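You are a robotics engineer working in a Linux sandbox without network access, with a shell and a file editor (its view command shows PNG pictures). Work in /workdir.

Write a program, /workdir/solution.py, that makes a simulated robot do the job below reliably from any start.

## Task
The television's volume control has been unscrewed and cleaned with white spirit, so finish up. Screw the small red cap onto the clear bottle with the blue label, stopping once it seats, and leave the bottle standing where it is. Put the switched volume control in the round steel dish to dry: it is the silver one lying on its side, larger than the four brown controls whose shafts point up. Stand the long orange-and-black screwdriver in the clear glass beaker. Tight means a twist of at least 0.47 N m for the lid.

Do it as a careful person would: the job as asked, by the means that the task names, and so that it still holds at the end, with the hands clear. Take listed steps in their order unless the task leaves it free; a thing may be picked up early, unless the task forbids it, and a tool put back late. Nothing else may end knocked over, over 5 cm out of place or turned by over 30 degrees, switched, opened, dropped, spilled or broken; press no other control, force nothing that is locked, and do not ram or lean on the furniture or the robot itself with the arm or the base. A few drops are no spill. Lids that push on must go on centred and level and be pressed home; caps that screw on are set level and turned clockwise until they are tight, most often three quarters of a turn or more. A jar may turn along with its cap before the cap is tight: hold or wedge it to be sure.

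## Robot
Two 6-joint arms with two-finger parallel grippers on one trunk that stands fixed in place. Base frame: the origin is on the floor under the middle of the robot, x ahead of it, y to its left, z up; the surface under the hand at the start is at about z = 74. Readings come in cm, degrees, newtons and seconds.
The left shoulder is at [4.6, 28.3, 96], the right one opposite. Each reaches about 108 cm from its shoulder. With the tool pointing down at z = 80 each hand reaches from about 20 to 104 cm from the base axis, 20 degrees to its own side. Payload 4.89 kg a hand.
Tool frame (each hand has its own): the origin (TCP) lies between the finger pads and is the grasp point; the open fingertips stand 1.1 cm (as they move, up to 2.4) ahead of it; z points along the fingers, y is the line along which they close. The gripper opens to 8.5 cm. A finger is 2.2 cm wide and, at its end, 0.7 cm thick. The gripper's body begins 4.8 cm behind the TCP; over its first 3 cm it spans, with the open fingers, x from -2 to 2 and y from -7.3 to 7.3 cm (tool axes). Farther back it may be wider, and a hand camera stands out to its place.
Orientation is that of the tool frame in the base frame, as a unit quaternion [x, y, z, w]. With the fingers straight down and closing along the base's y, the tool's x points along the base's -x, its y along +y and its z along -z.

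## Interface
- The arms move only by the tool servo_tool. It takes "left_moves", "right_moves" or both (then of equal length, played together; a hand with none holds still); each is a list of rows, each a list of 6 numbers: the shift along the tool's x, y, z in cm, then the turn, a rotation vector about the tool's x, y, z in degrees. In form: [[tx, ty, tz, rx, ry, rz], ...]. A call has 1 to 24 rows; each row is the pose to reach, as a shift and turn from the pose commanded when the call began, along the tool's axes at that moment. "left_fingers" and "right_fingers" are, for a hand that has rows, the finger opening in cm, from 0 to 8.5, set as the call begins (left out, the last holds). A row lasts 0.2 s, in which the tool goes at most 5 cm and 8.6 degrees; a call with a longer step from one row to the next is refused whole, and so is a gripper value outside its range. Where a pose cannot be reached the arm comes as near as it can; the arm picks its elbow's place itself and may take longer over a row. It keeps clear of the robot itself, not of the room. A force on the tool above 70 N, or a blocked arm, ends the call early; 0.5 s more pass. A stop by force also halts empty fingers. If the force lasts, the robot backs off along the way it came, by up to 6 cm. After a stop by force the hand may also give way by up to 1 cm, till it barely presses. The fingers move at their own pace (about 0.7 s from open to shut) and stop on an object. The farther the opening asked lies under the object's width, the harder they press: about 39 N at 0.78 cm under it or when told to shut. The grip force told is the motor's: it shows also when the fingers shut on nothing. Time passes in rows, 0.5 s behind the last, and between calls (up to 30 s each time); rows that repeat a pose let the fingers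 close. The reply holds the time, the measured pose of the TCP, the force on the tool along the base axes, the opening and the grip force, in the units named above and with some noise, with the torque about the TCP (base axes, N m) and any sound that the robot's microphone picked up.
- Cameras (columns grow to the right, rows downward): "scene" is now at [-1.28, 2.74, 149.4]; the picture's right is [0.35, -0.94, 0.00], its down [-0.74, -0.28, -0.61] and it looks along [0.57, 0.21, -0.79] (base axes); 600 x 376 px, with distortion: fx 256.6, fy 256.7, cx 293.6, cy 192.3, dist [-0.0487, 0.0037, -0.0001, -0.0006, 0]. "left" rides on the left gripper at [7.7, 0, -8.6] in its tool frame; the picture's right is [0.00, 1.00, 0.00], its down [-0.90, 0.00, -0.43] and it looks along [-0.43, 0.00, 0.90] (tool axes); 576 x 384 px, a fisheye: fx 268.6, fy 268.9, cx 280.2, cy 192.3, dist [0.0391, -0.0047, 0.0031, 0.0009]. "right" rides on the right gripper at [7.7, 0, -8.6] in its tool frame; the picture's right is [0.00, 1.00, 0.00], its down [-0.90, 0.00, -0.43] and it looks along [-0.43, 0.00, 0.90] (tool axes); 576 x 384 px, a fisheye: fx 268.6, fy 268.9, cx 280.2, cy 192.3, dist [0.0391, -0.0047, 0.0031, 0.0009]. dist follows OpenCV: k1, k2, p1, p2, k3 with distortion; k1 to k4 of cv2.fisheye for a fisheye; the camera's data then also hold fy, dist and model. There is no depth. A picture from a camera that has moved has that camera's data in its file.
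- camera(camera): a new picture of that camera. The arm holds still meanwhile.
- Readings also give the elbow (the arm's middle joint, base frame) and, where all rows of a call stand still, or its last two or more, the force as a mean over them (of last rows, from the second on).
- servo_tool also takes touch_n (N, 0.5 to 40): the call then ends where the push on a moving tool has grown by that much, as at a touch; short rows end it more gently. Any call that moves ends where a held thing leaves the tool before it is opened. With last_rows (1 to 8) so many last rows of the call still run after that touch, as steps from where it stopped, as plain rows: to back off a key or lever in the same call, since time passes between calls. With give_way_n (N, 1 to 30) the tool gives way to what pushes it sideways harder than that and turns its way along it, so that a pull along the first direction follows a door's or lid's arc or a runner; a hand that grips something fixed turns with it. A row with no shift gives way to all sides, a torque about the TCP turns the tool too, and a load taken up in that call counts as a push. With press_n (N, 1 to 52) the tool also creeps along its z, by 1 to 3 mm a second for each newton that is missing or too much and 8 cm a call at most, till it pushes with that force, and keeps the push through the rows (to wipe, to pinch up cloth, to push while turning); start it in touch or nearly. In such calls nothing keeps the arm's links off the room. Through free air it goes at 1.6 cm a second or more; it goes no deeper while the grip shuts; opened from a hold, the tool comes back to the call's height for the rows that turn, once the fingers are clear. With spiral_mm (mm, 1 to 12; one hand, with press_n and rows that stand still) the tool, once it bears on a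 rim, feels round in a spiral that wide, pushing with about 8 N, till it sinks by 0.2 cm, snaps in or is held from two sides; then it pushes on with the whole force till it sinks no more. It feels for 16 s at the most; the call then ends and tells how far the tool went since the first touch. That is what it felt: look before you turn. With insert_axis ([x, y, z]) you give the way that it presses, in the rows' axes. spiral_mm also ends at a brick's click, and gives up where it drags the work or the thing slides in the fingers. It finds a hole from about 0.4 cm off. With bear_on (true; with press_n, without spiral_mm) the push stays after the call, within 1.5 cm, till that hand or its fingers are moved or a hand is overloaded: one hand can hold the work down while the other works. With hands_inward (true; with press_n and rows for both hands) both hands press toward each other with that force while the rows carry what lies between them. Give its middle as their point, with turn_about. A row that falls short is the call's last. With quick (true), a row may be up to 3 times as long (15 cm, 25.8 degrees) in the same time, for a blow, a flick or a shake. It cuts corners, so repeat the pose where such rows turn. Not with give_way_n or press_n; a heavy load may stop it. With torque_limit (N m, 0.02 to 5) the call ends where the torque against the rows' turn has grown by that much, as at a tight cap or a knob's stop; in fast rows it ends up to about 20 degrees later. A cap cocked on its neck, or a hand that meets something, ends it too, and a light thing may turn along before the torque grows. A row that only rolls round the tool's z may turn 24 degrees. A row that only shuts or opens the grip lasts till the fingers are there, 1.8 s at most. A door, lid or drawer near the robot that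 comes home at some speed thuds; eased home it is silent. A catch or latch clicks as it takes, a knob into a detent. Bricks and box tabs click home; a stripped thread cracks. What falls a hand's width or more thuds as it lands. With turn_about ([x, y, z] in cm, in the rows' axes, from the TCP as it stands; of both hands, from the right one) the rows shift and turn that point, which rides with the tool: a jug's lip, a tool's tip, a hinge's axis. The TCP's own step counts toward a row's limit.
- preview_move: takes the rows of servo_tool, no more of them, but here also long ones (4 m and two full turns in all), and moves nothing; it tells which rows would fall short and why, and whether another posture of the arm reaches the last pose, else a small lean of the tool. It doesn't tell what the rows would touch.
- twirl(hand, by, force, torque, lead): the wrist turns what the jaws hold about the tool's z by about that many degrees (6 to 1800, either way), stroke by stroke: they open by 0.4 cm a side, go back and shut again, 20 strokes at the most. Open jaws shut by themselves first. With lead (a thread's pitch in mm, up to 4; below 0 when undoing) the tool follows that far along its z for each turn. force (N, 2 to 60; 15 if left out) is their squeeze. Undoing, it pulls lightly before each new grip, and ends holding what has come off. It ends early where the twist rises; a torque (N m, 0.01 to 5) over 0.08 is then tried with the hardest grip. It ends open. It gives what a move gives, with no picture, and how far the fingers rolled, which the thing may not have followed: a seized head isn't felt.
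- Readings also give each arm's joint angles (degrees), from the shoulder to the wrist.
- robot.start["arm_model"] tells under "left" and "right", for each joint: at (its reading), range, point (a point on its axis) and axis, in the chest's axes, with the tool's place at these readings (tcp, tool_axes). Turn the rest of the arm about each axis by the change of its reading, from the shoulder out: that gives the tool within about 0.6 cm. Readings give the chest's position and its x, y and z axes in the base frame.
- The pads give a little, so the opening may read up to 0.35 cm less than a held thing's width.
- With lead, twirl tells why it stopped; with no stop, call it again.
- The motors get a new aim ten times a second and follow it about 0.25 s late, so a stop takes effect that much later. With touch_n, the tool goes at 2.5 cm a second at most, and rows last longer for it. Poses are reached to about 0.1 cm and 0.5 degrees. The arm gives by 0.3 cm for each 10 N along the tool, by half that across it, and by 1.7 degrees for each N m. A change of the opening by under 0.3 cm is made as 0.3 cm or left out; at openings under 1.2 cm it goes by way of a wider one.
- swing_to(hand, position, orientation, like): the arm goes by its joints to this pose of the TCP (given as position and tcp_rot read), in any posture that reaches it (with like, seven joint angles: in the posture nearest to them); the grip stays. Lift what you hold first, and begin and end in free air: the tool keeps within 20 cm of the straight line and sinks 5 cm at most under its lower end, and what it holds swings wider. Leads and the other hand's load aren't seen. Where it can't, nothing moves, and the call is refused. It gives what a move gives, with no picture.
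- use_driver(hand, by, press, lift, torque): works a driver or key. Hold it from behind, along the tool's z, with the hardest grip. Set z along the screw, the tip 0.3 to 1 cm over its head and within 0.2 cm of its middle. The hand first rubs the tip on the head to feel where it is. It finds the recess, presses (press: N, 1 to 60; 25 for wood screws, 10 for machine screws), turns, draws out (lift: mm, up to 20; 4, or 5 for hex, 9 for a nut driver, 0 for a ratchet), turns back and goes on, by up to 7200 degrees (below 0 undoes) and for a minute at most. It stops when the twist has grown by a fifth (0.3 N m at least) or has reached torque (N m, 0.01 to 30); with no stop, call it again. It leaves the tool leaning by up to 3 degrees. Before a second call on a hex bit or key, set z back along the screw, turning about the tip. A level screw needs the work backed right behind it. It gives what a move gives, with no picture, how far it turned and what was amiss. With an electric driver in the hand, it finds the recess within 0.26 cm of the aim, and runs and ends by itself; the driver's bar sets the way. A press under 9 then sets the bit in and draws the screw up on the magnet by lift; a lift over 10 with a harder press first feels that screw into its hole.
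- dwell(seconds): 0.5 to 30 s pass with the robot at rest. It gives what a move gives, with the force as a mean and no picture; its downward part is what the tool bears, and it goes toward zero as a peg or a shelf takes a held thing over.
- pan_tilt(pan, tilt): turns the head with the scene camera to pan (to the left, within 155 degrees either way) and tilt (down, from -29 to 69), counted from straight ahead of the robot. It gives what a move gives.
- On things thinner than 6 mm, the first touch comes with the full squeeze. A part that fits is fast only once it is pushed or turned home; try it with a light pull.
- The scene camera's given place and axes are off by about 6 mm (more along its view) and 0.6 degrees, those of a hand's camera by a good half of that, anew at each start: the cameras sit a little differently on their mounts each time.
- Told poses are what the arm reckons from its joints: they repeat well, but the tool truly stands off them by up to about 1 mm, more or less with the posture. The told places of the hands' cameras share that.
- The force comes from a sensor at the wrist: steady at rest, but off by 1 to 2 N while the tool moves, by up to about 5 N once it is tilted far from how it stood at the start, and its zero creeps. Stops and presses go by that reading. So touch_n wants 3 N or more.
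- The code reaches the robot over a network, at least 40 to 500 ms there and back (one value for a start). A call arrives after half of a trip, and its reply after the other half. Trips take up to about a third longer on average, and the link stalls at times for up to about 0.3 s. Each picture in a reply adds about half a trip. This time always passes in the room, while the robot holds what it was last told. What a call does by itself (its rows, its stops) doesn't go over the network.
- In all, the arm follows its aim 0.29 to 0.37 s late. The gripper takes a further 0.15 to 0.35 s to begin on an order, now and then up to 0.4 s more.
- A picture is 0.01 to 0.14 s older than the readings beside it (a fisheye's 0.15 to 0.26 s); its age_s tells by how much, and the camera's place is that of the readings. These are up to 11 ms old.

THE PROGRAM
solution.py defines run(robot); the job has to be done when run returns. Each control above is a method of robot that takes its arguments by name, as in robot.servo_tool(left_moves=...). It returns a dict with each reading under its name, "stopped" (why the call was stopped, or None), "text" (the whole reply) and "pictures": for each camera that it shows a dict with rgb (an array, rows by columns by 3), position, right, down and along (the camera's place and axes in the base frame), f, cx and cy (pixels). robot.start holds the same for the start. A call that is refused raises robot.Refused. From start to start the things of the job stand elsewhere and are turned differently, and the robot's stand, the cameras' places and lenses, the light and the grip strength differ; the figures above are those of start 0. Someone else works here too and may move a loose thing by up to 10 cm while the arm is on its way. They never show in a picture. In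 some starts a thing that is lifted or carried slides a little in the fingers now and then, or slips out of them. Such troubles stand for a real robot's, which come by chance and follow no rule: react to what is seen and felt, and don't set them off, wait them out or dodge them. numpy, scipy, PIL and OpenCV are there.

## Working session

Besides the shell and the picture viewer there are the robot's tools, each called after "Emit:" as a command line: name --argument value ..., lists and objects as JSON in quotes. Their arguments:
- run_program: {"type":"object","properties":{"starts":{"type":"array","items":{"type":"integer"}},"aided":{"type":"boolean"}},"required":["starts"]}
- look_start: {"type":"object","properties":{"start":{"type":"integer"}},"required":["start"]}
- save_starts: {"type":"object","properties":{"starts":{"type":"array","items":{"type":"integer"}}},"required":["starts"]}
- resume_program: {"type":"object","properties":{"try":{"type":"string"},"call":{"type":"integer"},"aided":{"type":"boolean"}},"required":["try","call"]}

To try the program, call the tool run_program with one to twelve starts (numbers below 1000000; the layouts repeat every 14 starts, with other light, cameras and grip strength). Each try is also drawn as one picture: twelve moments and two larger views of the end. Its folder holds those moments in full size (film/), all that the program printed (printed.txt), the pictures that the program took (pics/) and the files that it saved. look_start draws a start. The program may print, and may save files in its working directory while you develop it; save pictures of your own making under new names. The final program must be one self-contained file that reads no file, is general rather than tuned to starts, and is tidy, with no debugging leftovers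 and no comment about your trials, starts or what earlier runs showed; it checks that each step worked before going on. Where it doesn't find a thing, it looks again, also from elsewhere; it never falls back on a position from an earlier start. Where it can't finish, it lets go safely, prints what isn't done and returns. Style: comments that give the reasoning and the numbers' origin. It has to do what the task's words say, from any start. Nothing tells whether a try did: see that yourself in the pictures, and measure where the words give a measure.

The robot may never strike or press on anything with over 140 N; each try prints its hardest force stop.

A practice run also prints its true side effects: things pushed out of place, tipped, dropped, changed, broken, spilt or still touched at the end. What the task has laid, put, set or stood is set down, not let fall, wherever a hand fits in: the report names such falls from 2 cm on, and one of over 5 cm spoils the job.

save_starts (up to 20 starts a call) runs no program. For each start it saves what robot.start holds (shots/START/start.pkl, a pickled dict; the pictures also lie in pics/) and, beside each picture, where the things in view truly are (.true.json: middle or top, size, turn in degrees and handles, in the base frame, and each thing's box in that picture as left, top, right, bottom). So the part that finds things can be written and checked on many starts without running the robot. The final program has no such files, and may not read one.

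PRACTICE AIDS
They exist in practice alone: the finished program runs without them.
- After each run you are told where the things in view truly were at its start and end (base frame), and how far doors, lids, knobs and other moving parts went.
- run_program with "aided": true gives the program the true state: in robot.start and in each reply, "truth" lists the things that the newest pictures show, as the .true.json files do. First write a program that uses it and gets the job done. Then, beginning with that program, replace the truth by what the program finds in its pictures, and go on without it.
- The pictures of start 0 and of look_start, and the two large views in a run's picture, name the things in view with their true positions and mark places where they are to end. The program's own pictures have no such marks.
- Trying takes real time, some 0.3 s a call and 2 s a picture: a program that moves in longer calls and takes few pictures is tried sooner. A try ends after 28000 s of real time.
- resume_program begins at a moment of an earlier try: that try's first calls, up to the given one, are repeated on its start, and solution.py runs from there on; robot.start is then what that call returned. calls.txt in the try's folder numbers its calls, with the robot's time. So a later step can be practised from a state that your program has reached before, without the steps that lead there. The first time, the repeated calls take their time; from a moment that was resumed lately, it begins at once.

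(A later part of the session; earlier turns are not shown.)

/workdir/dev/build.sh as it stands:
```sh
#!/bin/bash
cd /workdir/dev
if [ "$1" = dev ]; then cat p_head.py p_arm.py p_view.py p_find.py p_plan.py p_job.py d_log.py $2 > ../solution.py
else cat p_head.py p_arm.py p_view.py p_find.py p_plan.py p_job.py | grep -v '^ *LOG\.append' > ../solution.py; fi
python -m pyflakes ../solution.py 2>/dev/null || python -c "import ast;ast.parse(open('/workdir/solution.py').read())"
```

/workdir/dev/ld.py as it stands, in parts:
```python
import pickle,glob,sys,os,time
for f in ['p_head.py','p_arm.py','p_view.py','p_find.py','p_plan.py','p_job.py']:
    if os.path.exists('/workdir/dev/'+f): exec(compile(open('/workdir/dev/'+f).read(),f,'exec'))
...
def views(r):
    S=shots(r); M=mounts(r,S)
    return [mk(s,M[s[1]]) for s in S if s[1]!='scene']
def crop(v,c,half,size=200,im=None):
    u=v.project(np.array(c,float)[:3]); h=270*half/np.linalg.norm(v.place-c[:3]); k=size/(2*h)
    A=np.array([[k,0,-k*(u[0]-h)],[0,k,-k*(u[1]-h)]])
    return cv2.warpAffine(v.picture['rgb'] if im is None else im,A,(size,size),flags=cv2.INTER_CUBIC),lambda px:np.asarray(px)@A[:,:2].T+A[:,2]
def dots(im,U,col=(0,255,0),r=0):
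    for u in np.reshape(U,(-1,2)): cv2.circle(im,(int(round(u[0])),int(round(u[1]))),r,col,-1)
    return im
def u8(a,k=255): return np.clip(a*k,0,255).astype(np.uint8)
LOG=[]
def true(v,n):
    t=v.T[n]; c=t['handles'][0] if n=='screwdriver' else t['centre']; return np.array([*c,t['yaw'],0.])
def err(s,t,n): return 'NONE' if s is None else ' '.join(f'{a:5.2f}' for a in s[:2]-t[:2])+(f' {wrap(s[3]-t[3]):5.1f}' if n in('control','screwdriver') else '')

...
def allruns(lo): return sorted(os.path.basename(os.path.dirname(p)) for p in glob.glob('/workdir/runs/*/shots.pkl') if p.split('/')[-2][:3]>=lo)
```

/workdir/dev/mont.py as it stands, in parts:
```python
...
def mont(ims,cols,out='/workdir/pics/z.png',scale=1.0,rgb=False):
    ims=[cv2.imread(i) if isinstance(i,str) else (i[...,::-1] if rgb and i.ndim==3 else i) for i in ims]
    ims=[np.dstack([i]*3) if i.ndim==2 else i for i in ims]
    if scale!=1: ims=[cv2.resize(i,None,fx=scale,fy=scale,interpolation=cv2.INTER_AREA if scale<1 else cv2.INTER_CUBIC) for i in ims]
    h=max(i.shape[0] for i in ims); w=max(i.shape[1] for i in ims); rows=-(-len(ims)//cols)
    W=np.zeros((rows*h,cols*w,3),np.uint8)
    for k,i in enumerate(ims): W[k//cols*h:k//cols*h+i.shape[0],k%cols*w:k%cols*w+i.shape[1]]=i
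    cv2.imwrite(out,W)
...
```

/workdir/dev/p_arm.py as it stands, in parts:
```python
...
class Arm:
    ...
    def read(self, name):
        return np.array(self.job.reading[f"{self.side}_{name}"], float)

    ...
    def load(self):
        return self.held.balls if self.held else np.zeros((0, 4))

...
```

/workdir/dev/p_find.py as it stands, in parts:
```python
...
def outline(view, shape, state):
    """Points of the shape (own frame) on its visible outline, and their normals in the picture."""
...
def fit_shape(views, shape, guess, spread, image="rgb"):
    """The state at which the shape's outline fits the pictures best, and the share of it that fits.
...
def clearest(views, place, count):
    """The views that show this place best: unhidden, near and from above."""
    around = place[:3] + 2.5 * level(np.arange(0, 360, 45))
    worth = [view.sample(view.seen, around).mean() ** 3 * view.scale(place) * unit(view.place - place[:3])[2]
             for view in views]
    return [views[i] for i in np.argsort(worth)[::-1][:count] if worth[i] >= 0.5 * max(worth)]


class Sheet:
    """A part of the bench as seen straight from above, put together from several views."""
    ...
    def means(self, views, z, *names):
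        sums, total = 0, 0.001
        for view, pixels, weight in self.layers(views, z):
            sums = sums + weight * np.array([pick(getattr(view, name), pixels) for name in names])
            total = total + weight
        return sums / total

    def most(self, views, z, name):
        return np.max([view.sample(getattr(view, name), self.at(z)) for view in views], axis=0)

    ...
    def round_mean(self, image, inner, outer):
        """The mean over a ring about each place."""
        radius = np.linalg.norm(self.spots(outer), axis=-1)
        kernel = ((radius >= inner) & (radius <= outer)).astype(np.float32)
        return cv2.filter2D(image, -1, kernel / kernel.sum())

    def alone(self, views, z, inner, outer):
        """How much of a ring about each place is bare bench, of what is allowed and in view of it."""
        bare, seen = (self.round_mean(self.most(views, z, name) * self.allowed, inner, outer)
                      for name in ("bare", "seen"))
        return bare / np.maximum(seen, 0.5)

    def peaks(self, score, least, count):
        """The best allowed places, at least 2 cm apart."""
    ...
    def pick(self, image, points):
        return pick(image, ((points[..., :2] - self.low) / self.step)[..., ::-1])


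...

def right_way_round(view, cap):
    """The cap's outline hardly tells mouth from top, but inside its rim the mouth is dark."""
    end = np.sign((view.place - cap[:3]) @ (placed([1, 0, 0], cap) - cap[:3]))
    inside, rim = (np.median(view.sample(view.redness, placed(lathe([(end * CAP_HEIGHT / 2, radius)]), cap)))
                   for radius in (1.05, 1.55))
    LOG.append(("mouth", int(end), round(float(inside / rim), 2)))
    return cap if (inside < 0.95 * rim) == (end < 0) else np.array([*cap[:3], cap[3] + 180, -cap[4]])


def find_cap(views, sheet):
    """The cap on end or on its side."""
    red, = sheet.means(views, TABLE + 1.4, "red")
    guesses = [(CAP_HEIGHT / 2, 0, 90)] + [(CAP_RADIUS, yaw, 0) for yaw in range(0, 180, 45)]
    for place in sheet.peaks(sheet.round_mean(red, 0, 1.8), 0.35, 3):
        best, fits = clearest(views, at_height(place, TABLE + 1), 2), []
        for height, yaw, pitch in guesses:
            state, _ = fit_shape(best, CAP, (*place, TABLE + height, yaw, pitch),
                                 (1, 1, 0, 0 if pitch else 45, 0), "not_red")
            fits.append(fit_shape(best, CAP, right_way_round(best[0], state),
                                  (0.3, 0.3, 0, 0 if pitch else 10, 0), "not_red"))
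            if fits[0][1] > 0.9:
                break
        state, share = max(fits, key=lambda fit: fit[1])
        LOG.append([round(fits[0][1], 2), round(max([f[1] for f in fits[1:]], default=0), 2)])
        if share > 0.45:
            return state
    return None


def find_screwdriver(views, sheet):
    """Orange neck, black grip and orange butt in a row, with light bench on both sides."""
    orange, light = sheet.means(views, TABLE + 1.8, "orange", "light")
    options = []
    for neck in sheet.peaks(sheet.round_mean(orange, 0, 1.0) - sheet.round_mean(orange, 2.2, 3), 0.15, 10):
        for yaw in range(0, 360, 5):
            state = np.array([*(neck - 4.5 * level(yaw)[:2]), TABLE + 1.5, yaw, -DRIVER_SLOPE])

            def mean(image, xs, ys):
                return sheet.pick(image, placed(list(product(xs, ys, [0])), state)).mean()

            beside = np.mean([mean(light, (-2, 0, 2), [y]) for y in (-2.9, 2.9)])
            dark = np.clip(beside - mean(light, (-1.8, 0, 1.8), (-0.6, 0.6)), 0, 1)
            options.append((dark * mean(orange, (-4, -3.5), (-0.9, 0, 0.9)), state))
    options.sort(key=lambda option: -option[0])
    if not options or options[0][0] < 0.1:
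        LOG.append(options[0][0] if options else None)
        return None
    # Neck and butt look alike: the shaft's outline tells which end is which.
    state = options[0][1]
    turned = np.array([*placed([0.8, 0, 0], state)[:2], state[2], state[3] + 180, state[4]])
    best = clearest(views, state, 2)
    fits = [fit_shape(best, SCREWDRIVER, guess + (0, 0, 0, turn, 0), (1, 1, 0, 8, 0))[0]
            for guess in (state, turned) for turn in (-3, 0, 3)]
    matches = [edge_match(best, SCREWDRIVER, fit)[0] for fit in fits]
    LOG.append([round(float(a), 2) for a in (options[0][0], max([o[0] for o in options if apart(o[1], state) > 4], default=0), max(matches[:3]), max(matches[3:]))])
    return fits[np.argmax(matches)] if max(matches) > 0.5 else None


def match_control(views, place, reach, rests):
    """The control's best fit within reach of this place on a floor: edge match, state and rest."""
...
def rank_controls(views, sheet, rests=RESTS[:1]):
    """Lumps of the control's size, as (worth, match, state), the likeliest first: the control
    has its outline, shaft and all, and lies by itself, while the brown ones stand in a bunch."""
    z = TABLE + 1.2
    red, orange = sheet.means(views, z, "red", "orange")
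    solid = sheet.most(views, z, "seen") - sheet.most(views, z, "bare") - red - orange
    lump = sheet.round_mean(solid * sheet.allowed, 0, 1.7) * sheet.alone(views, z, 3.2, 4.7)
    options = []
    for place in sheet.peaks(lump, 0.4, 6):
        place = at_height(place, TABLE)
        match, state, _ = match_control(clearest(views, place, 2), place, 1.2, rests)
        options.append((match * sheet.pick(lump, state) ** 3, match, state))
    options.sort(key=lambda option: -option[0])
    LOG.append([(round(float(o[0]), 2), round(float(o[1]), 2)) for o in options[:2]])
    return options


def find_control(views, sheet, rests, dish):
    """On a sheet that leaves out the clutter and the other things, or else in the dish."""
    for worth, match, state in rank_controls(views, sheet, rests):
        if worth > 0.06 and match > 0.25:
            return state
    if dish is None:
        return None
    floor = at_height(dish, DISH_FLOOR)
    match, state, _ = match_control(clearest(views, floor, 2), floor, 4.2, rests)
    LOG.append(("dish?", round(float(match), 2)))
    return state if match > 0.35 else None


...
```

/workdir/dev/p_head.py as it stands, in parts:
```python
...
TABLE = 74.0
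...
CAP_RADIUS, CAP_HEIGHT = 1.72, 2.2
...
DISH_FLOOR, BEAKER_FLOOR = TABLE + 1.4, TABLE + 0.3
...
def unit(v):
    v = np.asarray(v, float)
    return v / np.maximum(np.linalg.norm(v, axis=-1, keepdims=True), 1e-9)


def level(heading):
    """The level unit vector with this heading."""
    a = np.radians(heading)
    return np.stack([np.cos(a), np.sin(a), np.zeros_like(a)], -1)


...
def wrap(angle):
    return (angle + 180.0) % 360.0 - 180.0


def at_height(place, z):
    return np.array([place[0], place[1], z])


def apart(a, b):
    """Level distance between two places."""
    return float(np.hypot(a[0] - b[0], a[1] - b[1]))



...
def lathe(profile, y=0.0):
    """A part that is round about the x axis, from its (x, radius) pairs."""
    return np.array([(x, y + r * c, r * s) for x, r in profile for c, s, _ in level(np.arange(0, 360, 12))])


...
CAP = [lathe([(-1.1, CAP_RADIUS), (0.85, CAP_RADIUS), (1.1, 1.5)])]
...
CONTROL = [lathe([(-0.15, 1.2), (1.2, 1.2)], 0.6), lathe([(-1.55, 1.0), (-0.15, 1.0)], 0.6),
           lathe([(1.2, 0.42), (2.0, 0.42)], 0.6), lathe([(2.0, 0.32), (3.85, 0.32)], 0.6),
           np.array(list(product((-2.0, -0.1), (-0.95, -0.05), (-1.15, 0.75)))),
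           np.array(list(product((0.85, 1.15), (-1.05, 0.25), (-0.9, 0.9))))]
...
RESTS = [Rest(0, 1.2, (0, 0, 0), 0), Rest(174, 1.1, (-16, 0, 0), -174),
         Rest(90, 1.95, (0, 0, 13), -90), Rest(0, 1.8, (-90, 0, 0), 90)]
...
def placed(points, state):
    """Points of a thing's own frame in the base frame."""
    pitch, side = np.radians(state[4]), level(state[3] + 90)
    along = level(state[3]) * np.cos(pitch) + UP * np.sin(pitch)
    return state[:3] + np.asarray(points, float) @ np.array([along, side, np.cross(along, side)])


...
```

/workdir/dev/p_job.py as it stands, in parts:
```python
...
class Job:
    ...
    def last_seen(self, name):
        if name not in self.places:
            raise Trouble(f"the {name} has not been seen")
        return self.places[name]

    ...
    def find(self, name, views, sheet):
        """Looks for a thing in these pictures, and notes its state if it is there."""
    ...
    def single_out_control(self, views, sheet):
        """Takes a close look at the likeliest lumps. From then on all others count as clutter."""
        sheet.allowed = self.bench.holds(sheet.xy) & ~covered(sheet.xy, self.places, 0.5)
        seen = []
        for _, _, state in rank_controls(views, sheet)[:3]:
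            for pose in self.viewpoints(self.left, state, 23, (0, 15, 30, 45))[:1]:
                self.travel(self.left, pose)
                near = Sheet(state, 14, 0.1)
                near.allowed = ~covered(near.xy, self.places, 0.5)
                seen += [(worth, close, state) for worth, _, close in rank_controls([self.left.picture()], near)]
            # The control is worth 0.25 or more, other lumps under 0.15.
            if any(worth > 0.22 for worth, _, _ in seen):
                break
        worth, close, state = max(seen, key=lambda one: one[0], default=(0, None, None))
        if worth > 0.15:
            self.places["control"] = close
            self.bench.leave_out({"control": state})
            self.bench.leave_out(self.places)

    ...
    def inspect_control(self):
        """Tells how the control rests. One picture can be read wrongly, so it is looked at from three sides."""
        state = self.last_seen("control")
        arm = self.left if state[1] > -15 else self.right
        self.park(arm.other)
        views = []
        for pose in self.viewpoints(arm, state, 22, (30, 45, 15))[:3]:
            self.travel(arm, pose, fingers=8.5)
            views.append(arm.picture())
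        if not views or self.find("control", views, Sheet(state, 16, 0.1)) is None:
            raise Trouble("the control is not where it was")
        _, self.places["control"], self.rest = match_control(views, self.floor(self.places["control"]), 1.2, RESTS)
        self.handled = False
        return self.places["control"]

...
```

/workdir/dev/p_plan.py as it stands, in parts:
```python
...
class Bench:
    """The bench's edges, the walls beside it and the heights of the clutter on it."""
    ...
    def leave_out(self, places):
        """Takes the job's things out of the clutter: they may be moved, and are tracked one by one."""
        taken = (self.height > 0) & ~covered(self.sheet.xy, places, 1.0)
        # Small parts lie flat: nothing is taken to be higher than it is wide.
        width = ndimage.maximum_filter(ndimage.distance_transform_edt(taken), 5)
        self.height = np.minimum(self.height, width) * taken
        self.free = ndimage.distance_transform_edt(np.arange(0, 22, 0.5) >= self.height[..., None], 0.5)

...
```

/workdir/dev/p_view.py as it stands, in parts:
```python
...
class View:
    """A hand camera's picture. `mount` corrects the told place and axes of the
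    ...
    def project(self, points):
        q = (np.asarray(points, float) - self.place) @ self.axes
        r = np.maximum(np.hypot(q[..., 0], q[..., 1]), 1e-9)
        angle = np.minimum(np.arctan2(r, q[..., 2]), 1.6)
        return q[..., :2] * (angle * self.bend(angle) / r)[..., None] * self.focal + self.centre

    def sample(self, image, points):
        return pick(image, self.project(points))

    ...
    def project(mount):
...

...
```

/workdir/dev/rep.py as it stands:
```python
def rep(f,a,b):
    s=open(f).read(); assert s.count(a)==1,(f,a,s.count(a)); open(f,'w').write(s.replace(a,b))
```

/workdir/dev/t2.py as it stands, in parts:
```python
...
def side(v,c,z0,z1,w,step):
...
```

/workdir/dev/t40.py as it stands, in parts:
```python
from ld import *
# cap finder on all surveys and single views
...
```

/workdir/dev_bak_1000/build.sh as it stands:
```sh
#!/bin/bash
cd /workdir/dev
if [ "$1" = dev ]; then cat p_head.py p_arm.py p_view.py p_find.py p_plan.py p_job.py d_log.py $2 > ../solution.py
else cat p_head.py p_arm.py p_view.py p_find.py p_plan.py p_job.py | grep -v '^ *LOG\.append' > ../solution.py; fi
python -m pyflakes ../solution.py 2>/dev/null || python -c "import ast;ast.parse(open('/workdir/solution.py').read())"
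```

```bash
cd /workdir/dev; python - <<'E'
s=open('p_find.py').read()
a=s.index("def right_way_round"); b=s.index("def find_screwdriver")
s=s[:a]+'''def find_cap(views, sheet):
    """The cap upright, upside down or on its side."""
    red, = sheet.means(views, TABLE + 1.4, "red")
    for place in sheet.peaks(sheet.round_mean(red, 0, 1.8), 0.35, 3):
        best = clearest(views, at_height(place, TABLE + 1), 2)
        state, share = fit_shape(best, CAP, (*place, TABLE + CAP_HEIGHT / 2, 0, 90), (1, 1, 0, 0, 0), "not_red")
        # A cap on its side fits as one on end by 0.4 at most, and as it lies by 0.8.
        for yaw in range(0, 360, 45) if share < 0.6 else ():
            lying, fit = fit_shape(best, CAP, (*place, TABLE + CAP_RADIUS, yaw, 0), (1, 1, 0, 45, 0), "not_red")
            if fit - 0.15 > share:
                state, share = lying, fit - 0.15
        LOG.append(round(share, 2))
        if share > 0.4:
            # The top is at least 1.3 times as red as its blurred edge, the inside of the mouth at most 1.06.
            inside, edge = (np.median(best[0].sample(best[0].redness, placed(lathe([(CAP_HEIGHT / 2, r)]), state)))
                            for r in (1.05, 1.55))
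            LOG.append(round(float(inside / edge), 2))
            return state if inside > 1.18 * edge else state * (1, 1, 1, 1, -1)
    return None


'''+s[b:]
open('p_find.py','w').write(s)
s=open('t40.py').read()
s=s[:s.index("        m=[x")]+'''        good=s is not None and abs({0:90,90:0,180:-90}[T['tilt']]-s[4])<1 and apart(s,t)<0.45
        if not good or T['tilt']==90 or LOG[0]<0.55: print(r,g[0],len(g),'tilt',T.get('tilt'),'->',None if s is None else s[3:].round(0),err(s,t,'cap'),LOG)
'''
open('t40.py','w').write(s)
E
python t40.py 2>&1 | cut -c1-150
cat > t42.py <<'E'
from ld import *
# control: Job.find-like on all pictures with known truth
class R: start=None
for r in allruns('013'):
    V=views(r)
    if r[:3] in('016','017'): continue
    j=Job.__new__(Job); j.bench=Bench(V[:8]); j.rest=RESTS[0]; j.handled=False
    P={n:true(V[7],n) for n in ('cap','bottle','dish','beaker','screwdriver','control') if n in V[7].T}
    P['screwdriver'][4]=-4; j.bench.leave_out(P)
    groups=[]; cur=[]
    for i,v in enumerate(V):
        if v.tag=='survey':
            cur.append(i)
            if len(cur)==8: groups.append(cur); cur=[]
        else:
            cur=[]
            if 'control' in v.tag and not v.held: groups.append([i])
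    for g in groups[:8]:
        vs=[V[i] for i in g]; T=vs[-1].T['control']; t=true(vs[-1],'control')
        j.places={n:true(vs[-1],n) for n in ('bottle','dish','beaker','screwdriver')}; j.places['screwdriver'][4]=-4
        for j.handled in (False,True):
            sh=Sheet((82,-8),(44,62),0.2) if len(g)>1 else Sheet(t,18,0.1)
            LOG.clear(); t0=time.time(); s=j.find('control',vs,sh)
            print(r[1:3],r[9:],g[0],len(g),'tilt',T['tilt'],'z',T['centre'][2],None if s is None else s[[2,4]].round(1),err(s,t,'control'),[x for x in LOG if not isinstance(x,np.ndarray)],round(time.time()-t0,1))
            j.places.pop('control',None)
E
python t42.py 2>&1 | cut -c1-170
```

```text
< truncated: earlier output is in /tmp/bash_jobs.1000/da21d1c975bd/stdout >
  1.7 [[(0.02, 0.16), (0.01, 0.17)], ('dish?', 0.56)] 2.3
14 45 16 1 tilt 0 z 76.6 [76.6  0. ]  0.01 -0.26   1.7 [[(0.06, 0.23), (0.02, 0.16)], ('dish?', 0.56)] 8.1
14 45 33 8 tilt 0 z 76.6 [75.2  0. ] -16.53 -1.03  84.8 [[(0.07, 0.27), (0.03, 0.23)]] 4.8
14 45 33 8 tilt 0 z 76.6 [75.2  0. ] -16.53 -1.03  84.8 [[(0.07, 0.27), (0.04, 0.24)]] 10.4
14 45 54 8 tilt 0 z 76.6 [76.6  0. ] -0.14 -0.13   2.1 [[(0.03, 0.17), (0.03, 0.19)], ('dish?', 0.59)] 6.2
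14 45 54 8 tilt 0 z 76.6 [76.6  0. ] -0.14 -0.13   2.1 [[(0.06, 0.22), (0.04, 0.23)], ('dish?', 0.59)] 11.8
14 45 63 8 tilt 0 z 76.6 [76.6  0. ] -0.09 -0.08   3.0 [[(0.03, 0.21), (0.02, 0.19)], ('dish?', 0.52)] 4.3
14 45 63 8 tilt 0 z 76.6 [76.6  0. ] -0.09 -0.08   3.0 [[(0.05, 0.21), (0.04, 0.2)], ('dish?', 0.52)] 10.1
14 45 84 8 tilt 0 z 76.6 [75.2  0. ] -16.57 -0.81  85.2 [[(0.06, 0.25), (0.03, 0.21)]] 3.8
14 45 84 8 tilt 0 z 76.6 [75.8  0. ] -16.15  0.25 -94.0 [[(0.06, 0.25), (0.04, 0.24)]] 8.5
14 46 0 8 tilt 0 z 75.2 [75.2  0. ] -0.51 -0.25   0.0 [[(0.51, 0.56), (0.04, 0.25)]] 3.7
14 46 0 8 tilt 0 z 75.2 [75.2  0. ] -0.51 -0.25   0.0 [[(0.51, 0.56), (0.06, 0.24)]] 9.6
14 46 8 1 tilt 0 z 75.2 [75.2  0. ] -0.37 -0.05   1.4 [[(0.56, 0.64), (0.14, 0.28)]] 1.3
14 46 8 1 tilt 0 z 75.2 [75.2  0. ] -0.37 -0.05   1.4 [[(0.56, 0.64), (0.14, 0.28)]] 4.8
14 46 10 8 tilt 0 z 75.2 [75.2  0. ] -0.55 -0.20   0.1 [[(0.5, 0.56), (0.08, 0.23)]] 5.4
14 46 10 8 tilt 0 z 75.2 [75.2  0. ] -0.55 -0.20   0.1 [[(0.5, 0.56), (0.08, 0.23)]] 12.2
14 46 24 8 tilt 0 z 75.2 [75.2  0. ] -0.44 -0.09   2.4 [[(0.45, 0.52), (0.07, 0.22)]] 5.1
14 46 24 8 tilt 0 z 75.2 [75.2  0. ] -0.44 -0.09   2.4 [[(0.45, 0.52), (0.07, 0.22)]] 11.9
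14 46 38 8 tilt 0 z 75.2 [75.2  0. ] -0.54 -0.26   0.1 [[(0.5, 0.55), (0.11, 0.19)]] 5.2
14 46 38 8 tilt 0 z 75.2 [75.2  0. ] -0.54 -0.26   0.1 [[(0.5, 0.55), (0.11, 0.19)]] 12.1
14 46 52 8 tilt 0 z 75.2 [75.2  0. ] -0.53 -0.20   0.2 [[(0.55, 0.63), (0.04, 0.27)]] 5.3
14 46 52 8 tilt 0 z 75.2 [75.2  0. ] -0.53 -0.20   0.2 [[(0.55, 0.63), (0.04, 0.19)]] 11.8
14 47 0 8 tilt 0 z 75.2 [75.2  0. ]  0.17  0.06   0.4 [[(0.43, 0.46), (0.04, 0.17)]] 2.6
14 47 0 8 tilt 0 z 75.2 [75.2  0. ]  0.17  0.06   0.4 [[(0.43, 0.46), (0.05, 0.25)]] 9.1
14 47 8 1 tilt 0 z 75.2 [75.2  0. ]  0.06  0.18   0.9 [[(0.56, 0.59), (0.07, 0.27)]] 1.1
14 47 8 1 tilt 0 z 75.2 [75.2  0. ]  0.06  0.18   0.9 [[(0.56, 0.59), (0.05, 0.29)]] 3.0
14 47 14 1 tilt 0 z 75.2 [75.2  0. ]  0.05  0.16   0.6 [[(0.47, 0.5), (0.08, 0.21)]] 0.8
14 47 14 1 tilt 0 z 75.2 [75.2  0. ]  0.05  0.16   0.6 [[(0.47, 0.5), (0.09, 0.25)]] 2.7
14 47 16 1 tilt 0 z 76.6 [76.6  0. ]  0.04  0.17   0.3 [[(0.04, 0.19), (0.0, 0.19)], ('dish?', 0.5)] 0.9
14 47 16 1 tilt 0 z 76.6 [76.6  0. ]  0.04  0.17   0.3 [[(0.05, 0.24), (0.01, 0.21)], ('dish?', 0.5)] 2.9
14 48 0 8 tilt 0 z 75.2 [75.2  0. ] -0.05 -0.09   3.4 [[(0.38, 0.4), (0.03, 0.2)]] 3.8
14 48 0 8 tilt 0 z 75.2 [75.2  0. ] -0.05 -0.09   3.4 [[(0.38, 0.4), (0.05, 0.26)]] 7.4
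14 48 8 1 tilt 0 z 75.2 [75.2  0. ] -0.02  0.82  -4.2 [[(0.37, 0.41), (0.05, 0.22)]] 1.0
14 48 8 1 tilt 0 z 75.2 [75.8  0. ] -0.10  1.46  -5.5 [[(0.34, 0.45), (0.07, 0.31)]] 3.7
14 48 14 1 tilt 0 z 75.2 [75.2  0. ]  0.01 -0.08   0.6 [[(0.67, 0.74), (0.01, 0.21)]] 0.9
14 48 14 1 tilt 0 z 75.2 [75.2  0. ]  0.01 -0.08   0.6 [[(0.67, 0.74), (0.03, 0.33)]] 3.3
14 48 15 1 tilt 0 z 75.2 [75.2  0. ]  0.03 -0.03   0.7 [[(0.6, 0.67), (0.02, 0.2)]] 1.1
14 48 15 1 tilt 0 z 75.2 [75.2  0. ]  0.03 -0.03   0.7 [[(0.6, 0.67), (0.03, 0.33)]] 3.6
14 48 16 8 tilt 164 z 75.1 None NONE [[(0.22, 0.24), (0.04, 0.2)], ('dish?', 0.17)] 3.6
14 48 16 8 tilt 164 z 75.1 [ 75.1 174. ] -0.17  0.01 178.1 [[(0.56, 0.61), (0.05, 0.25)]] 5.9
14 48 24 1 tilt 164 z 75.1 [75.2  0. ]  0.27  1.25   3.2 [[(0.22, 0.27), (0.02, 0.18)]] 0.9
14 48 24 1 tilt 164 z 75.1 [ 75.1 174. ]  0.06  0.76 -177.0 [[(0.44, 0.5), (0.03, 0.24)]] 2.9
14 48 26 1 tilt 164 z 76.5 None NONE [[(0.03, 0.18), (0.01, 0.22)], ('dish?', 0.31)] 0.9
14 48 26 1 tilt 164 z 76.5 [ 76.5 174. ]  0.10  0.11 
Still running in the background as job /tmp/bash_jobs.1000/da21d1c975bd (pid 4757).
```

```bash
kill -- -$(cat /tmp/bash_jobs.1000/da21d1c975bd/pid); cat /tmp/bash_jobs.1000/da21d1c975bd/stdout | head -75 | cut -c1-150; tail -8 /tmp/bash_jobs.1000/da21d1c975bd/stdout
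```

```text
010_start27 13 1 tilt 0 -> [ 0. 90.]  0.01 -0.21 [0.54, 2.32]
010_start30 13 1 tilt 0 -> [ 0. 90.] -0.06 -0.10 [0.54, 1.5]
014_start46 38 8 tilt 180 -> [  0. -90.] -0.21 -0.12 [0.49, 0.8]
015_start47 18 1 tilt 90 -> [-30.   0.]  0.03 -0.08 [0.74, 1.89]
015_start47 19 1 tilt 90 -> [329.   0.]  0.08 -0.12 [0.64, 1.92]
015_start47 20 1 tilt 90 -> [-28.   0.]  0.12  0.01 [0.77, 1.2]
13 1 0 8 tilt 0 z 75.2 [75.2  0. ] -0.26  0.20   1.2 [[(0.52, 0.57), (0.05, 0.21)]] 4.1
13 1 0 8 tilt 0 z 75.2 [75.2  0. ] -0.26  0.20   1.2 [[(0.52, 0.57), (0.06, 0.25)]] 7.3
13 1 8 1 tilt 0 z 75.2 [75.2  0. ] -0.14  0.04   1.8 [[(0.61, 0.7), (0.06, 0.3)]] 1.0
13 1 8 1 tilt 0 z 75.2 [75.2  0. ] -0.14  0.04   1.8 [[(0.61, 0.7), (0.12, 0.36)]] 3.1
13 1 14 1 tilt 0 z 75.2 [75.2  0. ] -0.16  0.11   1.5 [[(0.58, 0.65), (0.09, 0.22)]] 1.0
13 1 14 1 tilt 0 z 75.2 [75.2  0. ] -0.16  0.11   1.5 [[(0.58, 0.65), (0.12, 0.32)]] 3.9
13 1 16 1 tilt 0 z 76.6 [76.6  0. ] -0.16  0.01   1.5 [[(0.05, 0.17), (0.01, 0.25)], ('dish?', 0.67)] 1.1
13 1 16 1 tilt 0 z 76.6 [76.6  0. ] -0.16  0.01   1.5 [[(0.05, 0.21), (0.01, 0.21)], ('dish?', 0.67)] 3.4
14 42 0 8 tilt 0 z 75.2 [75.2  0. ] -0.03  0.03   0.5 [[(0.47, 0.5), (0.03, 0.22)]] 2.8
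14 42 0 8 tilt 0 z 75.2 [75.2  0. ] -0.03  0.03   0.5 [[(0.47, 0.5), (0.04, 0.21)]] 11.9
14 42 8 1 tilt 0 z 75.2 [75.2  0. ]  0.03  0.13   0.7 [[(0.53, 0.6), (0.02, 0.18)]] 1.4
14 42 8 1 tilt 0 z 75.2 [75.2  0. ]  0.03  0.13   0.7 [[(0.53, 0.6), (0.05, 0.34)]] 4.6
14 42 14 1 tilt 0 z 75.2 [75.2  0. ] -0.04  0.04   0.7 [[(0.49, 0.53), (0.02, 0.18)]] 1.7
14 42 14 1 tilt 0 z 75.2 [75.2  0. ] -0.04  0.04   0.7 [[(0.49, 0.53), (0.02, 0.26)]] 4.1
14 42 16 1 tilt 0 z 76.6 [76.6  0. ] -0.09 -0.05   1.4 [[(0.06, 0.22), (0.03, 0.18)], ('dish?', 0.5)] 1.3
14 42 16 1 tilt 0 z 76.6 [76.6  0. ] -0.09 -0.05   1.4 [[(0.06, 0.22), (0.04, 0.23)], ('dish?', 0.5)] 5.4
14 42 30 8 tilt 0 z 76.6 [76.6  0. ] -0.15  0.03  -0.4 [[(0.05, 0.19), (0.03, 0.22)], ('dish?', 0.41)] 3.6
14 42 30 8 tilt 0 z 76.6 [76.6  0. ] -0.15  0.03  -0.4 [[(0.05, 0.2), (0.04, 0.25)], ('dish?', 0.41)] 8.1
14 42 51 8 tilt 0 z 76.6 None NONE [[(0.03, 0.17), (0.03, 0.16)], ('dish?', 0.34)] 5.9
14 42 51 8 tilt 0 z 76.6 [77.4 90. ]  0.21  0.56 -85.5 [[(0.06, 0.22), (0.04, 0.23)], ('dish?', 0.47)] 12.8
14 42 72 8 tilt 0 z 76.6 [76.6  0. ] -0.19 -0.03   2.5 [[(0.03, 0.2), (0.03, 0.15)], ('dish?', 0.37)] 3.3
14 42 72 8 tilt 0 z 76.6 [77.4 90. ]  0.31  0.48 -87.0 [[(0.07, 0.22), (0.04, 0.25)], ('dish?', 0.41)] 12.1
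14 42 93 8 tilt 0 z 76.6 [76.6  0. ] -0.13  0.03  -0.6 [[(0.05, 0.17), (0.03, 0.17)], ('dish?', 0.37)] 5.8
14 42 93 8 tilt 0 z 76.6 [76.6  0. ] -0.13  0.03  -0.6 [[(0.04, 0.2), (0.03, 0.22)], ('dish?', 0.37)] 14.7
14 44 0 8 tilt 0 z 75.2 [75.2  0. ] -0.30  0.06   0.8 [[(0.44, 0.47), (0.05, 0.24)]] 4.3
14 44 0 8 tilt 0 z 75.2 [75.2  0. ] -0.30  0.06   0.8 [[(0.44, 0.47), (0.05, 0.17)]] 7.8
14 44 8 1 tilt 0 z 75.2 [75.2  0. ] -0.22  0.11   0.5 [[(0.27, 0.51), (0.11, 0.3)]] 1.9
14 44 8 1 tilt 0 z 75.2 [75.2  0. ] -0.22  0.11   0.5 [[(0.27, 0.51), (0.12, 0.33)]] 6.5
14 44 14 1 tilt 0 z 75.2 [75.2  0. ] -0.14  0.12   0.0 [[(0.27, 0.61), (0.07, 0.26)]] 2.0
14 44 14 1 tilt 0 z 75.2 [75.2  0. ] -0.14  0.12   0.0 [[(0.27, 0.61), (0.15, 0.34)]] 5.7
14 44 15 8 tilt 164 z 75.1 [75.2  0. ] -0.78  0.52 -11.8 [[(0.28, 0.33), (0.04, 0.16)]] 4.1
14 44 15 8 tilt 164 z 75.1 [ 75.1 174. ] -0.25  0.06 177.9 [[(0.6, 0.63), (0.04, 0.2)]] 9.3
14 44 23 1 tilt 164 z 75.1 [75.2  0. ] -0.75  0.54  -4.9 [[(0.21, 0.29), (0.02, 0.23)]] 1.6
14 44 23 1 tilt 164 z 75.1 [ 75.1 174. ] -0.10  0.18 179.6 [[(0.58, 0.65), (0.02, 0.23)]] 4.6
14 44 25 1 tilt 164 z 76.5 None NONE [[(0.0, 0.25), (0.0, 0.17)], ('dish?', 0.34)] 1.5
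14 44 25 1 tilt 164 z 76.5 [ 76.5 174. ] -0.12  0.11 178.7 [[(0.04, 0.38), (0.01, 0.19)], ('dish?', 0.73)] 4.7
14 44 27 8 tilt 164 z 76.5 [75.2  0. ] 52.64 -25.96 111.9 [[(0.08, 0.26), (0.06, 0.29)]] 5.5
14 44 27 8 tilt 164 z 76.5 [75.2  0. ] 52.64 -25.96 111.9 [[(0.08, 0.26), (0.04, 0.21)]] 10.9
14 45 0 8 tilt 0 z 75.2 [75.2  0. ] -0.18 -0.26   1.9 [[(0.53, 0.6), (0.03, 0.19)]] 3.4
14 45 0 8 tilt 0 z 75.2 [75.2  0. ] -0.18 -0.26   1.9 [[(0.53, 0.6), (0.05, 0.25)]] 9.8
14 45 8 1 tilt 0 z 75.2 [75.2  0. ]  0.02  0.12   0.9 [[(0.56, 0.67), (0.02, 0.28)]] 1.9
14 45 8 1 tilt 0 z 75.2 [75.2  0. ]  0.02  0.12   0.9 [[(0.56, 0.67), (0.03, 0.3)]] 6.5
14 45 14 1 tilt 0 z 75.2 [75.2  0. ] -0.08 -0.28   0.8 [[(0.49, 0.62), (0.14, 0.33)]] 2.0
14 45 14 1 tilt 0 z 75.2 [75.2  0. ] -0.08 -0.28   0.8 [[(0.49, 0.62), (0.14, 0.33)]] 6.4
14 45 16 1 tilt 0 z 76.6 [76.6  0. ]  0.01 -0.26   1.7 [[(0.02, 0.16), (0.01, 0.17)], ('dish?', 0.56)] 2.3
14 45 16 1 tilt 0 z 76.6 [76.6  0. ]  0.01 -0.26   1.7 [[(0.06, 0.23), (0.02, 0.16)], ('dish?', 0.56)] 8.1
14 45 33 8 tilt 0 z 76.6 [75.2  0. ] -16.53 -1.03  84.8 [[(0.07, 0.27), (0.03, 0.23)]] 4.8
14 45 33 8 tilt 0 z 76.6 [75.2  0. ] -16.53 -1.03  84.8 [[(0.07, 0.27), (0.04, 0.24)]] 10.4
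14 45 54 8 tilt 0 z 76.6 [76.6  0. ] -0.14 -0.13   2.1 [[(0.03, 0.17), (0.03, 0.19)], ('dish?', 0.59)] 6.2
14 45 54 8 tilt 0 z 76.6 [76.6  0. ] -0.14 -0.13   2.1 [[(0.06, 0.22), (0.04, 0.23)], ('dish?', 0.59)] 11.8
14 45 63 8 tilt 0 z 76.6 [76.6  0. ] -0.09 -0.08   3.0 [[(0.03, 0.21), (0.02, 0.19)], ('dish?', 0.52)] 4.3
14 45 63 8 tilt 0 z 76.6 [76.6  0. ] -0.09 -0.08   3.0 [[(0.05, 0.21), (0.04, 0.2)], ('dish?', 0.52)] 10.1
14 45 84 8 tilt 0 z 76.6 [75.2  0. ] -16.57 -0.81  85.2 [[(0.06, 0.25), (0.03, 0.21)]] 3.8
14 45 84 8 tilt 0 z 76.6 [75.8  0. ] -16.15  0.25 -94.0 [[(0.06, 0.25), (0.04, 0.24)]] 8.5
14 46 0 8 tilt 0 z 75.2 [75.2  0. ] -0.51 -0.25   0.0 [[(0.51, 0.56), (0.04, 0.25)]] 3.7
14 46 0 8 tilt 0 z 75.2 [75.2  0. ] -0.51 -0.25   0.0 [[(0.51, 0.56), (0.06, 0.24)]] 9.6
14 46 8 1 tilt 0 z 75.2 [75.2  0. ] -0.37 -0.05   1.4 [[(0.56, 0.64), (0.14, 0.28)]] 1.3
14 46 8 1 tilt 0 z 75.2 [75.2  0. ] -0.37 -0.05   1.4 [[(0.56, 0.64), (0.14, 0.28)]] 4.8
14 46 10 8 tilt 0 z 75.2 [75.2  0. ] -0.55 -0.20   0.1 [[(0.5, 0.56), (0.08, 0.23)]] 5.4
14 46 10 8 tilt 0 z 75.2 [75.2  0. ] -0.55 -0.20   0.1 [[(0.5, 0.56), (0.08, 0.23)]] 12.2
14 46 24 8 tilt 0 z 75.2 [75.2  0. ] -0.44 -0.09   2.4 [[(0.45, 0.52), (0.07, 0.22)]] 5.1
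14 46 24 8 tilt 0 z 75.2 [75.2  0. ] -0.44 -0.09   2.4 [[(0.45, 0.52), (0.07, 0.22)]] 11.9
14 46 38 8 tilt 0 z 75.2 [75.2  0. ] -0.54 -0.26   0.1 [[(0.5, 0.55), (0.11, 0.19)]] 5.2
14 46 38 8 tilt 0 z 75.2 [75.2  0. ] -0.54 -0.26   0.1 [[(0.5, 0.55), (0.11, 0.19)]] 12.1
14 46 52 8 tilt 0 z 75.2 [75.2  0. ] -0.53 -0.20   0.2 [[(0.55, 0.63), (0.04, 0.27)]] 5.3
14 46 52 8 tilt 0 z 75.2 [75.2  0. ] -0.53 -0.20   0.2 [[(0.55, 0.63), (0.04, 0.19)]] 11.8
14 47 0 8 tilt 0 z 75.2 [75.2  0. ]  0.17  0.06   0.4 [[(0.43, 0.46), (0.04, 0.17)]] 2.6
14 47 0 8 tilt 0 z 75.2 [75.2  0. ]  0.17  0.06   0.4 [[(0.43, 0.46), (0.05, 0.25)]] 9.1
14 47 8 1 tilt 0 z 75.2 [75.2  0. ]  0.06  0.18   0.9 [[(0.56, 0.59), (0.07, 0.27)]] 1.1
14 48 15 1 tilt 0 z 75.2 [75.2  0. ]  0.03 -0.03   0.7 [[(0.6, 0.67), (0.02, 0.2)]] 1.1
14 48 15 1 tilt 0 z 75.2 [75.2  0. ]  0.03 -0.03   0.7 [[(0.6, 0.67), (0.03, 0.33)]] 3.6
14 48 16 8 tilt 164 z 75.1 None NONE [[(0.22, 0.24), (0.04, 0.2)], ('dish?', 0.17)] 3.6
14 48 16 8 tilt 164 z 75.1 [ 75.1 174. ] -0.17  0.01 178.1 [[(0.56, 0.61), (0.05, 0.25)]] 5.9
14 48 24 1 tilt 164 z 75.1 [75.2  0. ]  0.27  1.25   3.2 [[(0.22, 0.27), (0.02, 0.18)]] 0.9
14 48 24 1 tilt 164 z 75.1 [ 75.1 174. ]  0.06  0.76 -177.0 [[(0.44, 0.5), (0.03, 0.24)]] 2.9
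14 48 26 1 tilt 164 z 76.5 None NONE [[(0.03, 0.18), (0.01, 0.22)], ('dish?', 0.31)] 0.9
14 48 26 1 tilt 164 z 76.5 [ 76.5 174. ]  0.10  0.11 
```

```bash
cd /workdir/dev; python - <<'E'
from rep import rep
rep('p_find.py','if worth > 0.06 and match > 0.25:','if worth > 0.17:')
rep('p_find.py','    for worth, match, state in rank_controls(views, sheet, rests):','    for worth, state in rank_controls(views, sheet, rests):')
rep('p_find.py','options.append((match * sheet.pick(lump, state) ** 3, match, state))','options.append((match * sheet.pick(lump, state) ** 3, state))')
rep('p_find.py','as (worth, match, state)','as (worth, state)')
rep('p_find.py',"LOG.append([(round(float(o[0]), 2), round(float(o[1]), 2)) for o in options[:2]])","LOG.append([round(float(o[0]), 2) for o in options[:2]])")
rep('p_job.py','for _, _, state in rank_controls(views, sheet)[:3]','for _, state in rank_controls(views, sheet)[:3]')
rep('p_job.py','for worth, _, close in rank_controls','for worth, close in rank_controls')
E
cat > t43.py <<'E'
from ld import *
V=views('014_start48'); ims=[]
for i,rests in ((8,RESTS[:1]),(24,RESTS[1:2])):
    v=V[i]; t=true(v,'control'); im,f=crop(v,t,9,400)
    for reach,pl in ((1.2,at_height(t,TABLE)),):
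        m,s,_=match_control([v],pl,reach,rests); print(i,m,err(s,t,'control'))
    sh=Sheet(t,18,0.1); z=TABLE+1.2
    red, orange = sh.means([v], z, "red", "orange")
    solid = sh.most([v], z, "seen") - sh.most([v], z, "bare") - red - orange
    lump = sh.round_mean(solid, 0, 1.7) * sh.alone([v], z, 3.2, 4.7)
    pk=sh.peaks(lump,0.4,2); print(pk[0]-t[:2])
    dots(im,f(v.project(at_height(pk[0],z))),(255,0,0),3); dots(im,f(v.project(t[:3])),(0,255,0),3)
    ims+=[im,np.dstack([crop(v,t,9,400,u8(v.bare))[0]]*3)]
mont(ims,4,rgb=True)
# empty dish scores
for r in allruns('010'):
    if r[:3] in('011','012','015','016','017','018','019'): continue
    V=views(r); out=[]
    d=at_height(true(V[7],'dish'),DISH_FLOOR)
    for vs in [[v for v in V if v.tag=='survey'][:8]]+[[v] for v in V if v.tag=='dish']:
        out.append(match_control(clearest(vs,d,2),d,4.2,RESTS)[0])
    print(r,np.round(out,2))
E
timeout 500 python t43.py
```

```text
8 0.4091336361895663 -0.02  0.82  -4.2
[0.3 0.9]
24 0.4349240794903543  0.05  0.19 173.2
[-0.   0.8]
010_start14 [0.26 0.37]
010_start15 [0.22 0.32]
010_start17 [0.23 0.35]
010_start20 [0.25 0.41]
010_start21 [0.35 0.36]
010_start23 [0.33 0.35]
010_start24 [0.29 0.31]
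010_start25 [0.22 0.35]
010_start26 [0.3  0.38]
010_start27 [0.22 0.32]
010_start30 [0.33 0.3 ]
010_start32 [0.31 0.33]
013_start1 [0.28]
014_start42 [0.26]
014_start44 [0.28]
014_start45 [0.22]
014_start46 [0.36]
014_start47 [0.28]
014_start48 [0.29]
014_start49 [0.3]
```

View /workdir/pics/z.png

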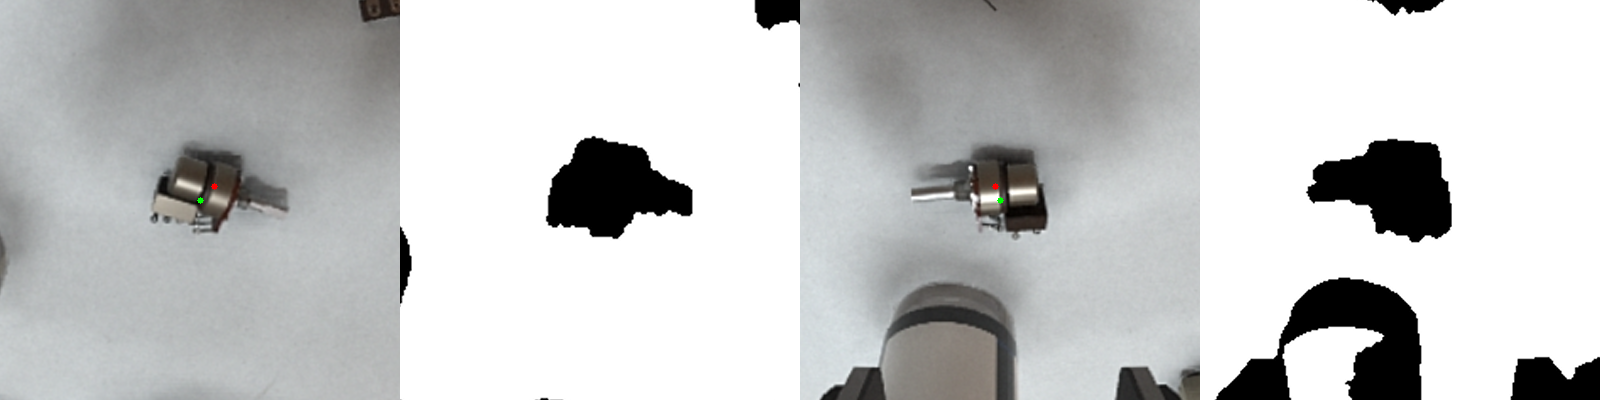

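```bash
cd /workdir/dev; python - <<'E'
from rep import rep
rep('p_find.py','return state if match > 0.35 else None','return state if match > 0.38 else None')
rep('p_job.py','''        state = self.last_seen("control")
        arm = self.left if''','''        # If the survey has missed it, it may have fallen into the dish.
        state = self.places.get("control", self.places["dish"])
        arm = self.left if''')
E
cat > t44.py <<'E'
from ld import *
D=[]
for r in allruns('010'):
    if r[:3] in('015','016','017','018','019','011'): continue
    for i,v in enumerate(views(r)):
        if 'control' not in v.T or v.held: continue
        T=v.T['control']; t=true(v,'control')
        if T['tilt']>5 or T['centre'][2]>75.5 or np.linalg.norm(v.place-t[:3])>32 or v.sample(v.seen,t[:3]+3*level(np.arange(0,360,45))).mean()<1: continue
        D.append((r,i,v.tag,t,v.picture,v.frame,v.gap,v.place,v.axes))
pickle.dump(D,open('/tmp/c2.pkl','wb')); print(len(D))
E
python t44.py; cat > t45.py <<'E'
from ld import *
D=pickle.load(open('/tmp/c2.pkl','rb')); E=[]; ims=[]
for r,i,tag,t,pic,fr,gap,pl,ax in D:
    v=View(pic,fr,gap); v.place,v.axes=pl,ax
    o=rank_controls([v],Sheet(t,6,0.1))
    if not o: print(r,i,'none'); continue
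    w,s=o[0]; e=np.array([(s-t)[:3]@level(t[3]),(s-t)[:3]@level(t[3]+90),wrap(s[3]-t[3])]); E.append(e)
    if np.hypot(*e[:2])>0.45 or abs(e[2])>6 or w<0.25:
        print(r,i,tag,round(w,2),e,round(np.linalg.norm(v.place-t[:3])),round(np.degrees(np.arccos(unit(v.place-t[:3])[2]))))
        im,f=crop(v,t,5,200); dots(im,f(v.project(placed(outline(v,CONTROL,s)[0],s)))); ims.append(im)
E=np.array(E); print(len(E),np.median(E,0),np.percentile(abs(E),[50,90,100],axis=0))
if ims: mont(ims,8,rgb=True)
E
timeout 500 python t45.py
```

```text
38
010_start20 10 control 0.32 [  0.14   0.64 -13.98] 22 30
010_start24 10 control 0.33 [ 0.21  0.89 -3.82] 22 30
014_start47 9 pick_up cap 0.16 [  0.33   1.   -19.57] 29 62
014_start48 8 single_out_control 0.37 [ 0.02  0.82 -4.15] 23 30
38 [ 0.02 -0.06  0.79] [[ 0.09  0.09  0.91]
 [ 0.23  0.43  2.54]
 [ 0.43  1.   19.57]]
```

View /workdir/pics/z.png

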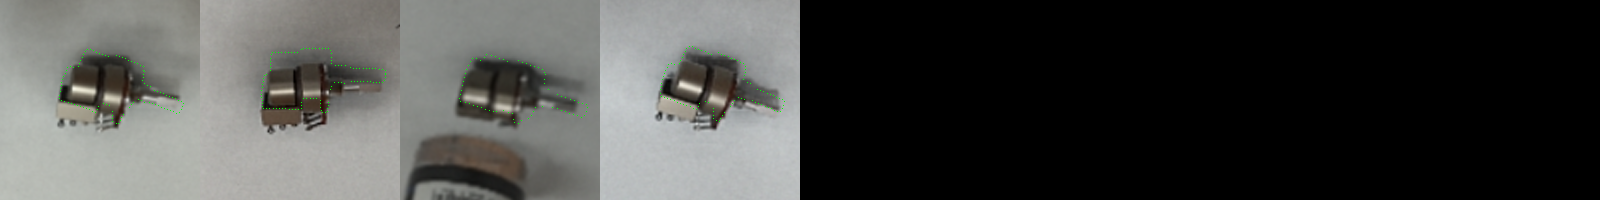

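```bash
cd /workdir/dev; ./build.sh dev
```

```text
(no output)
```

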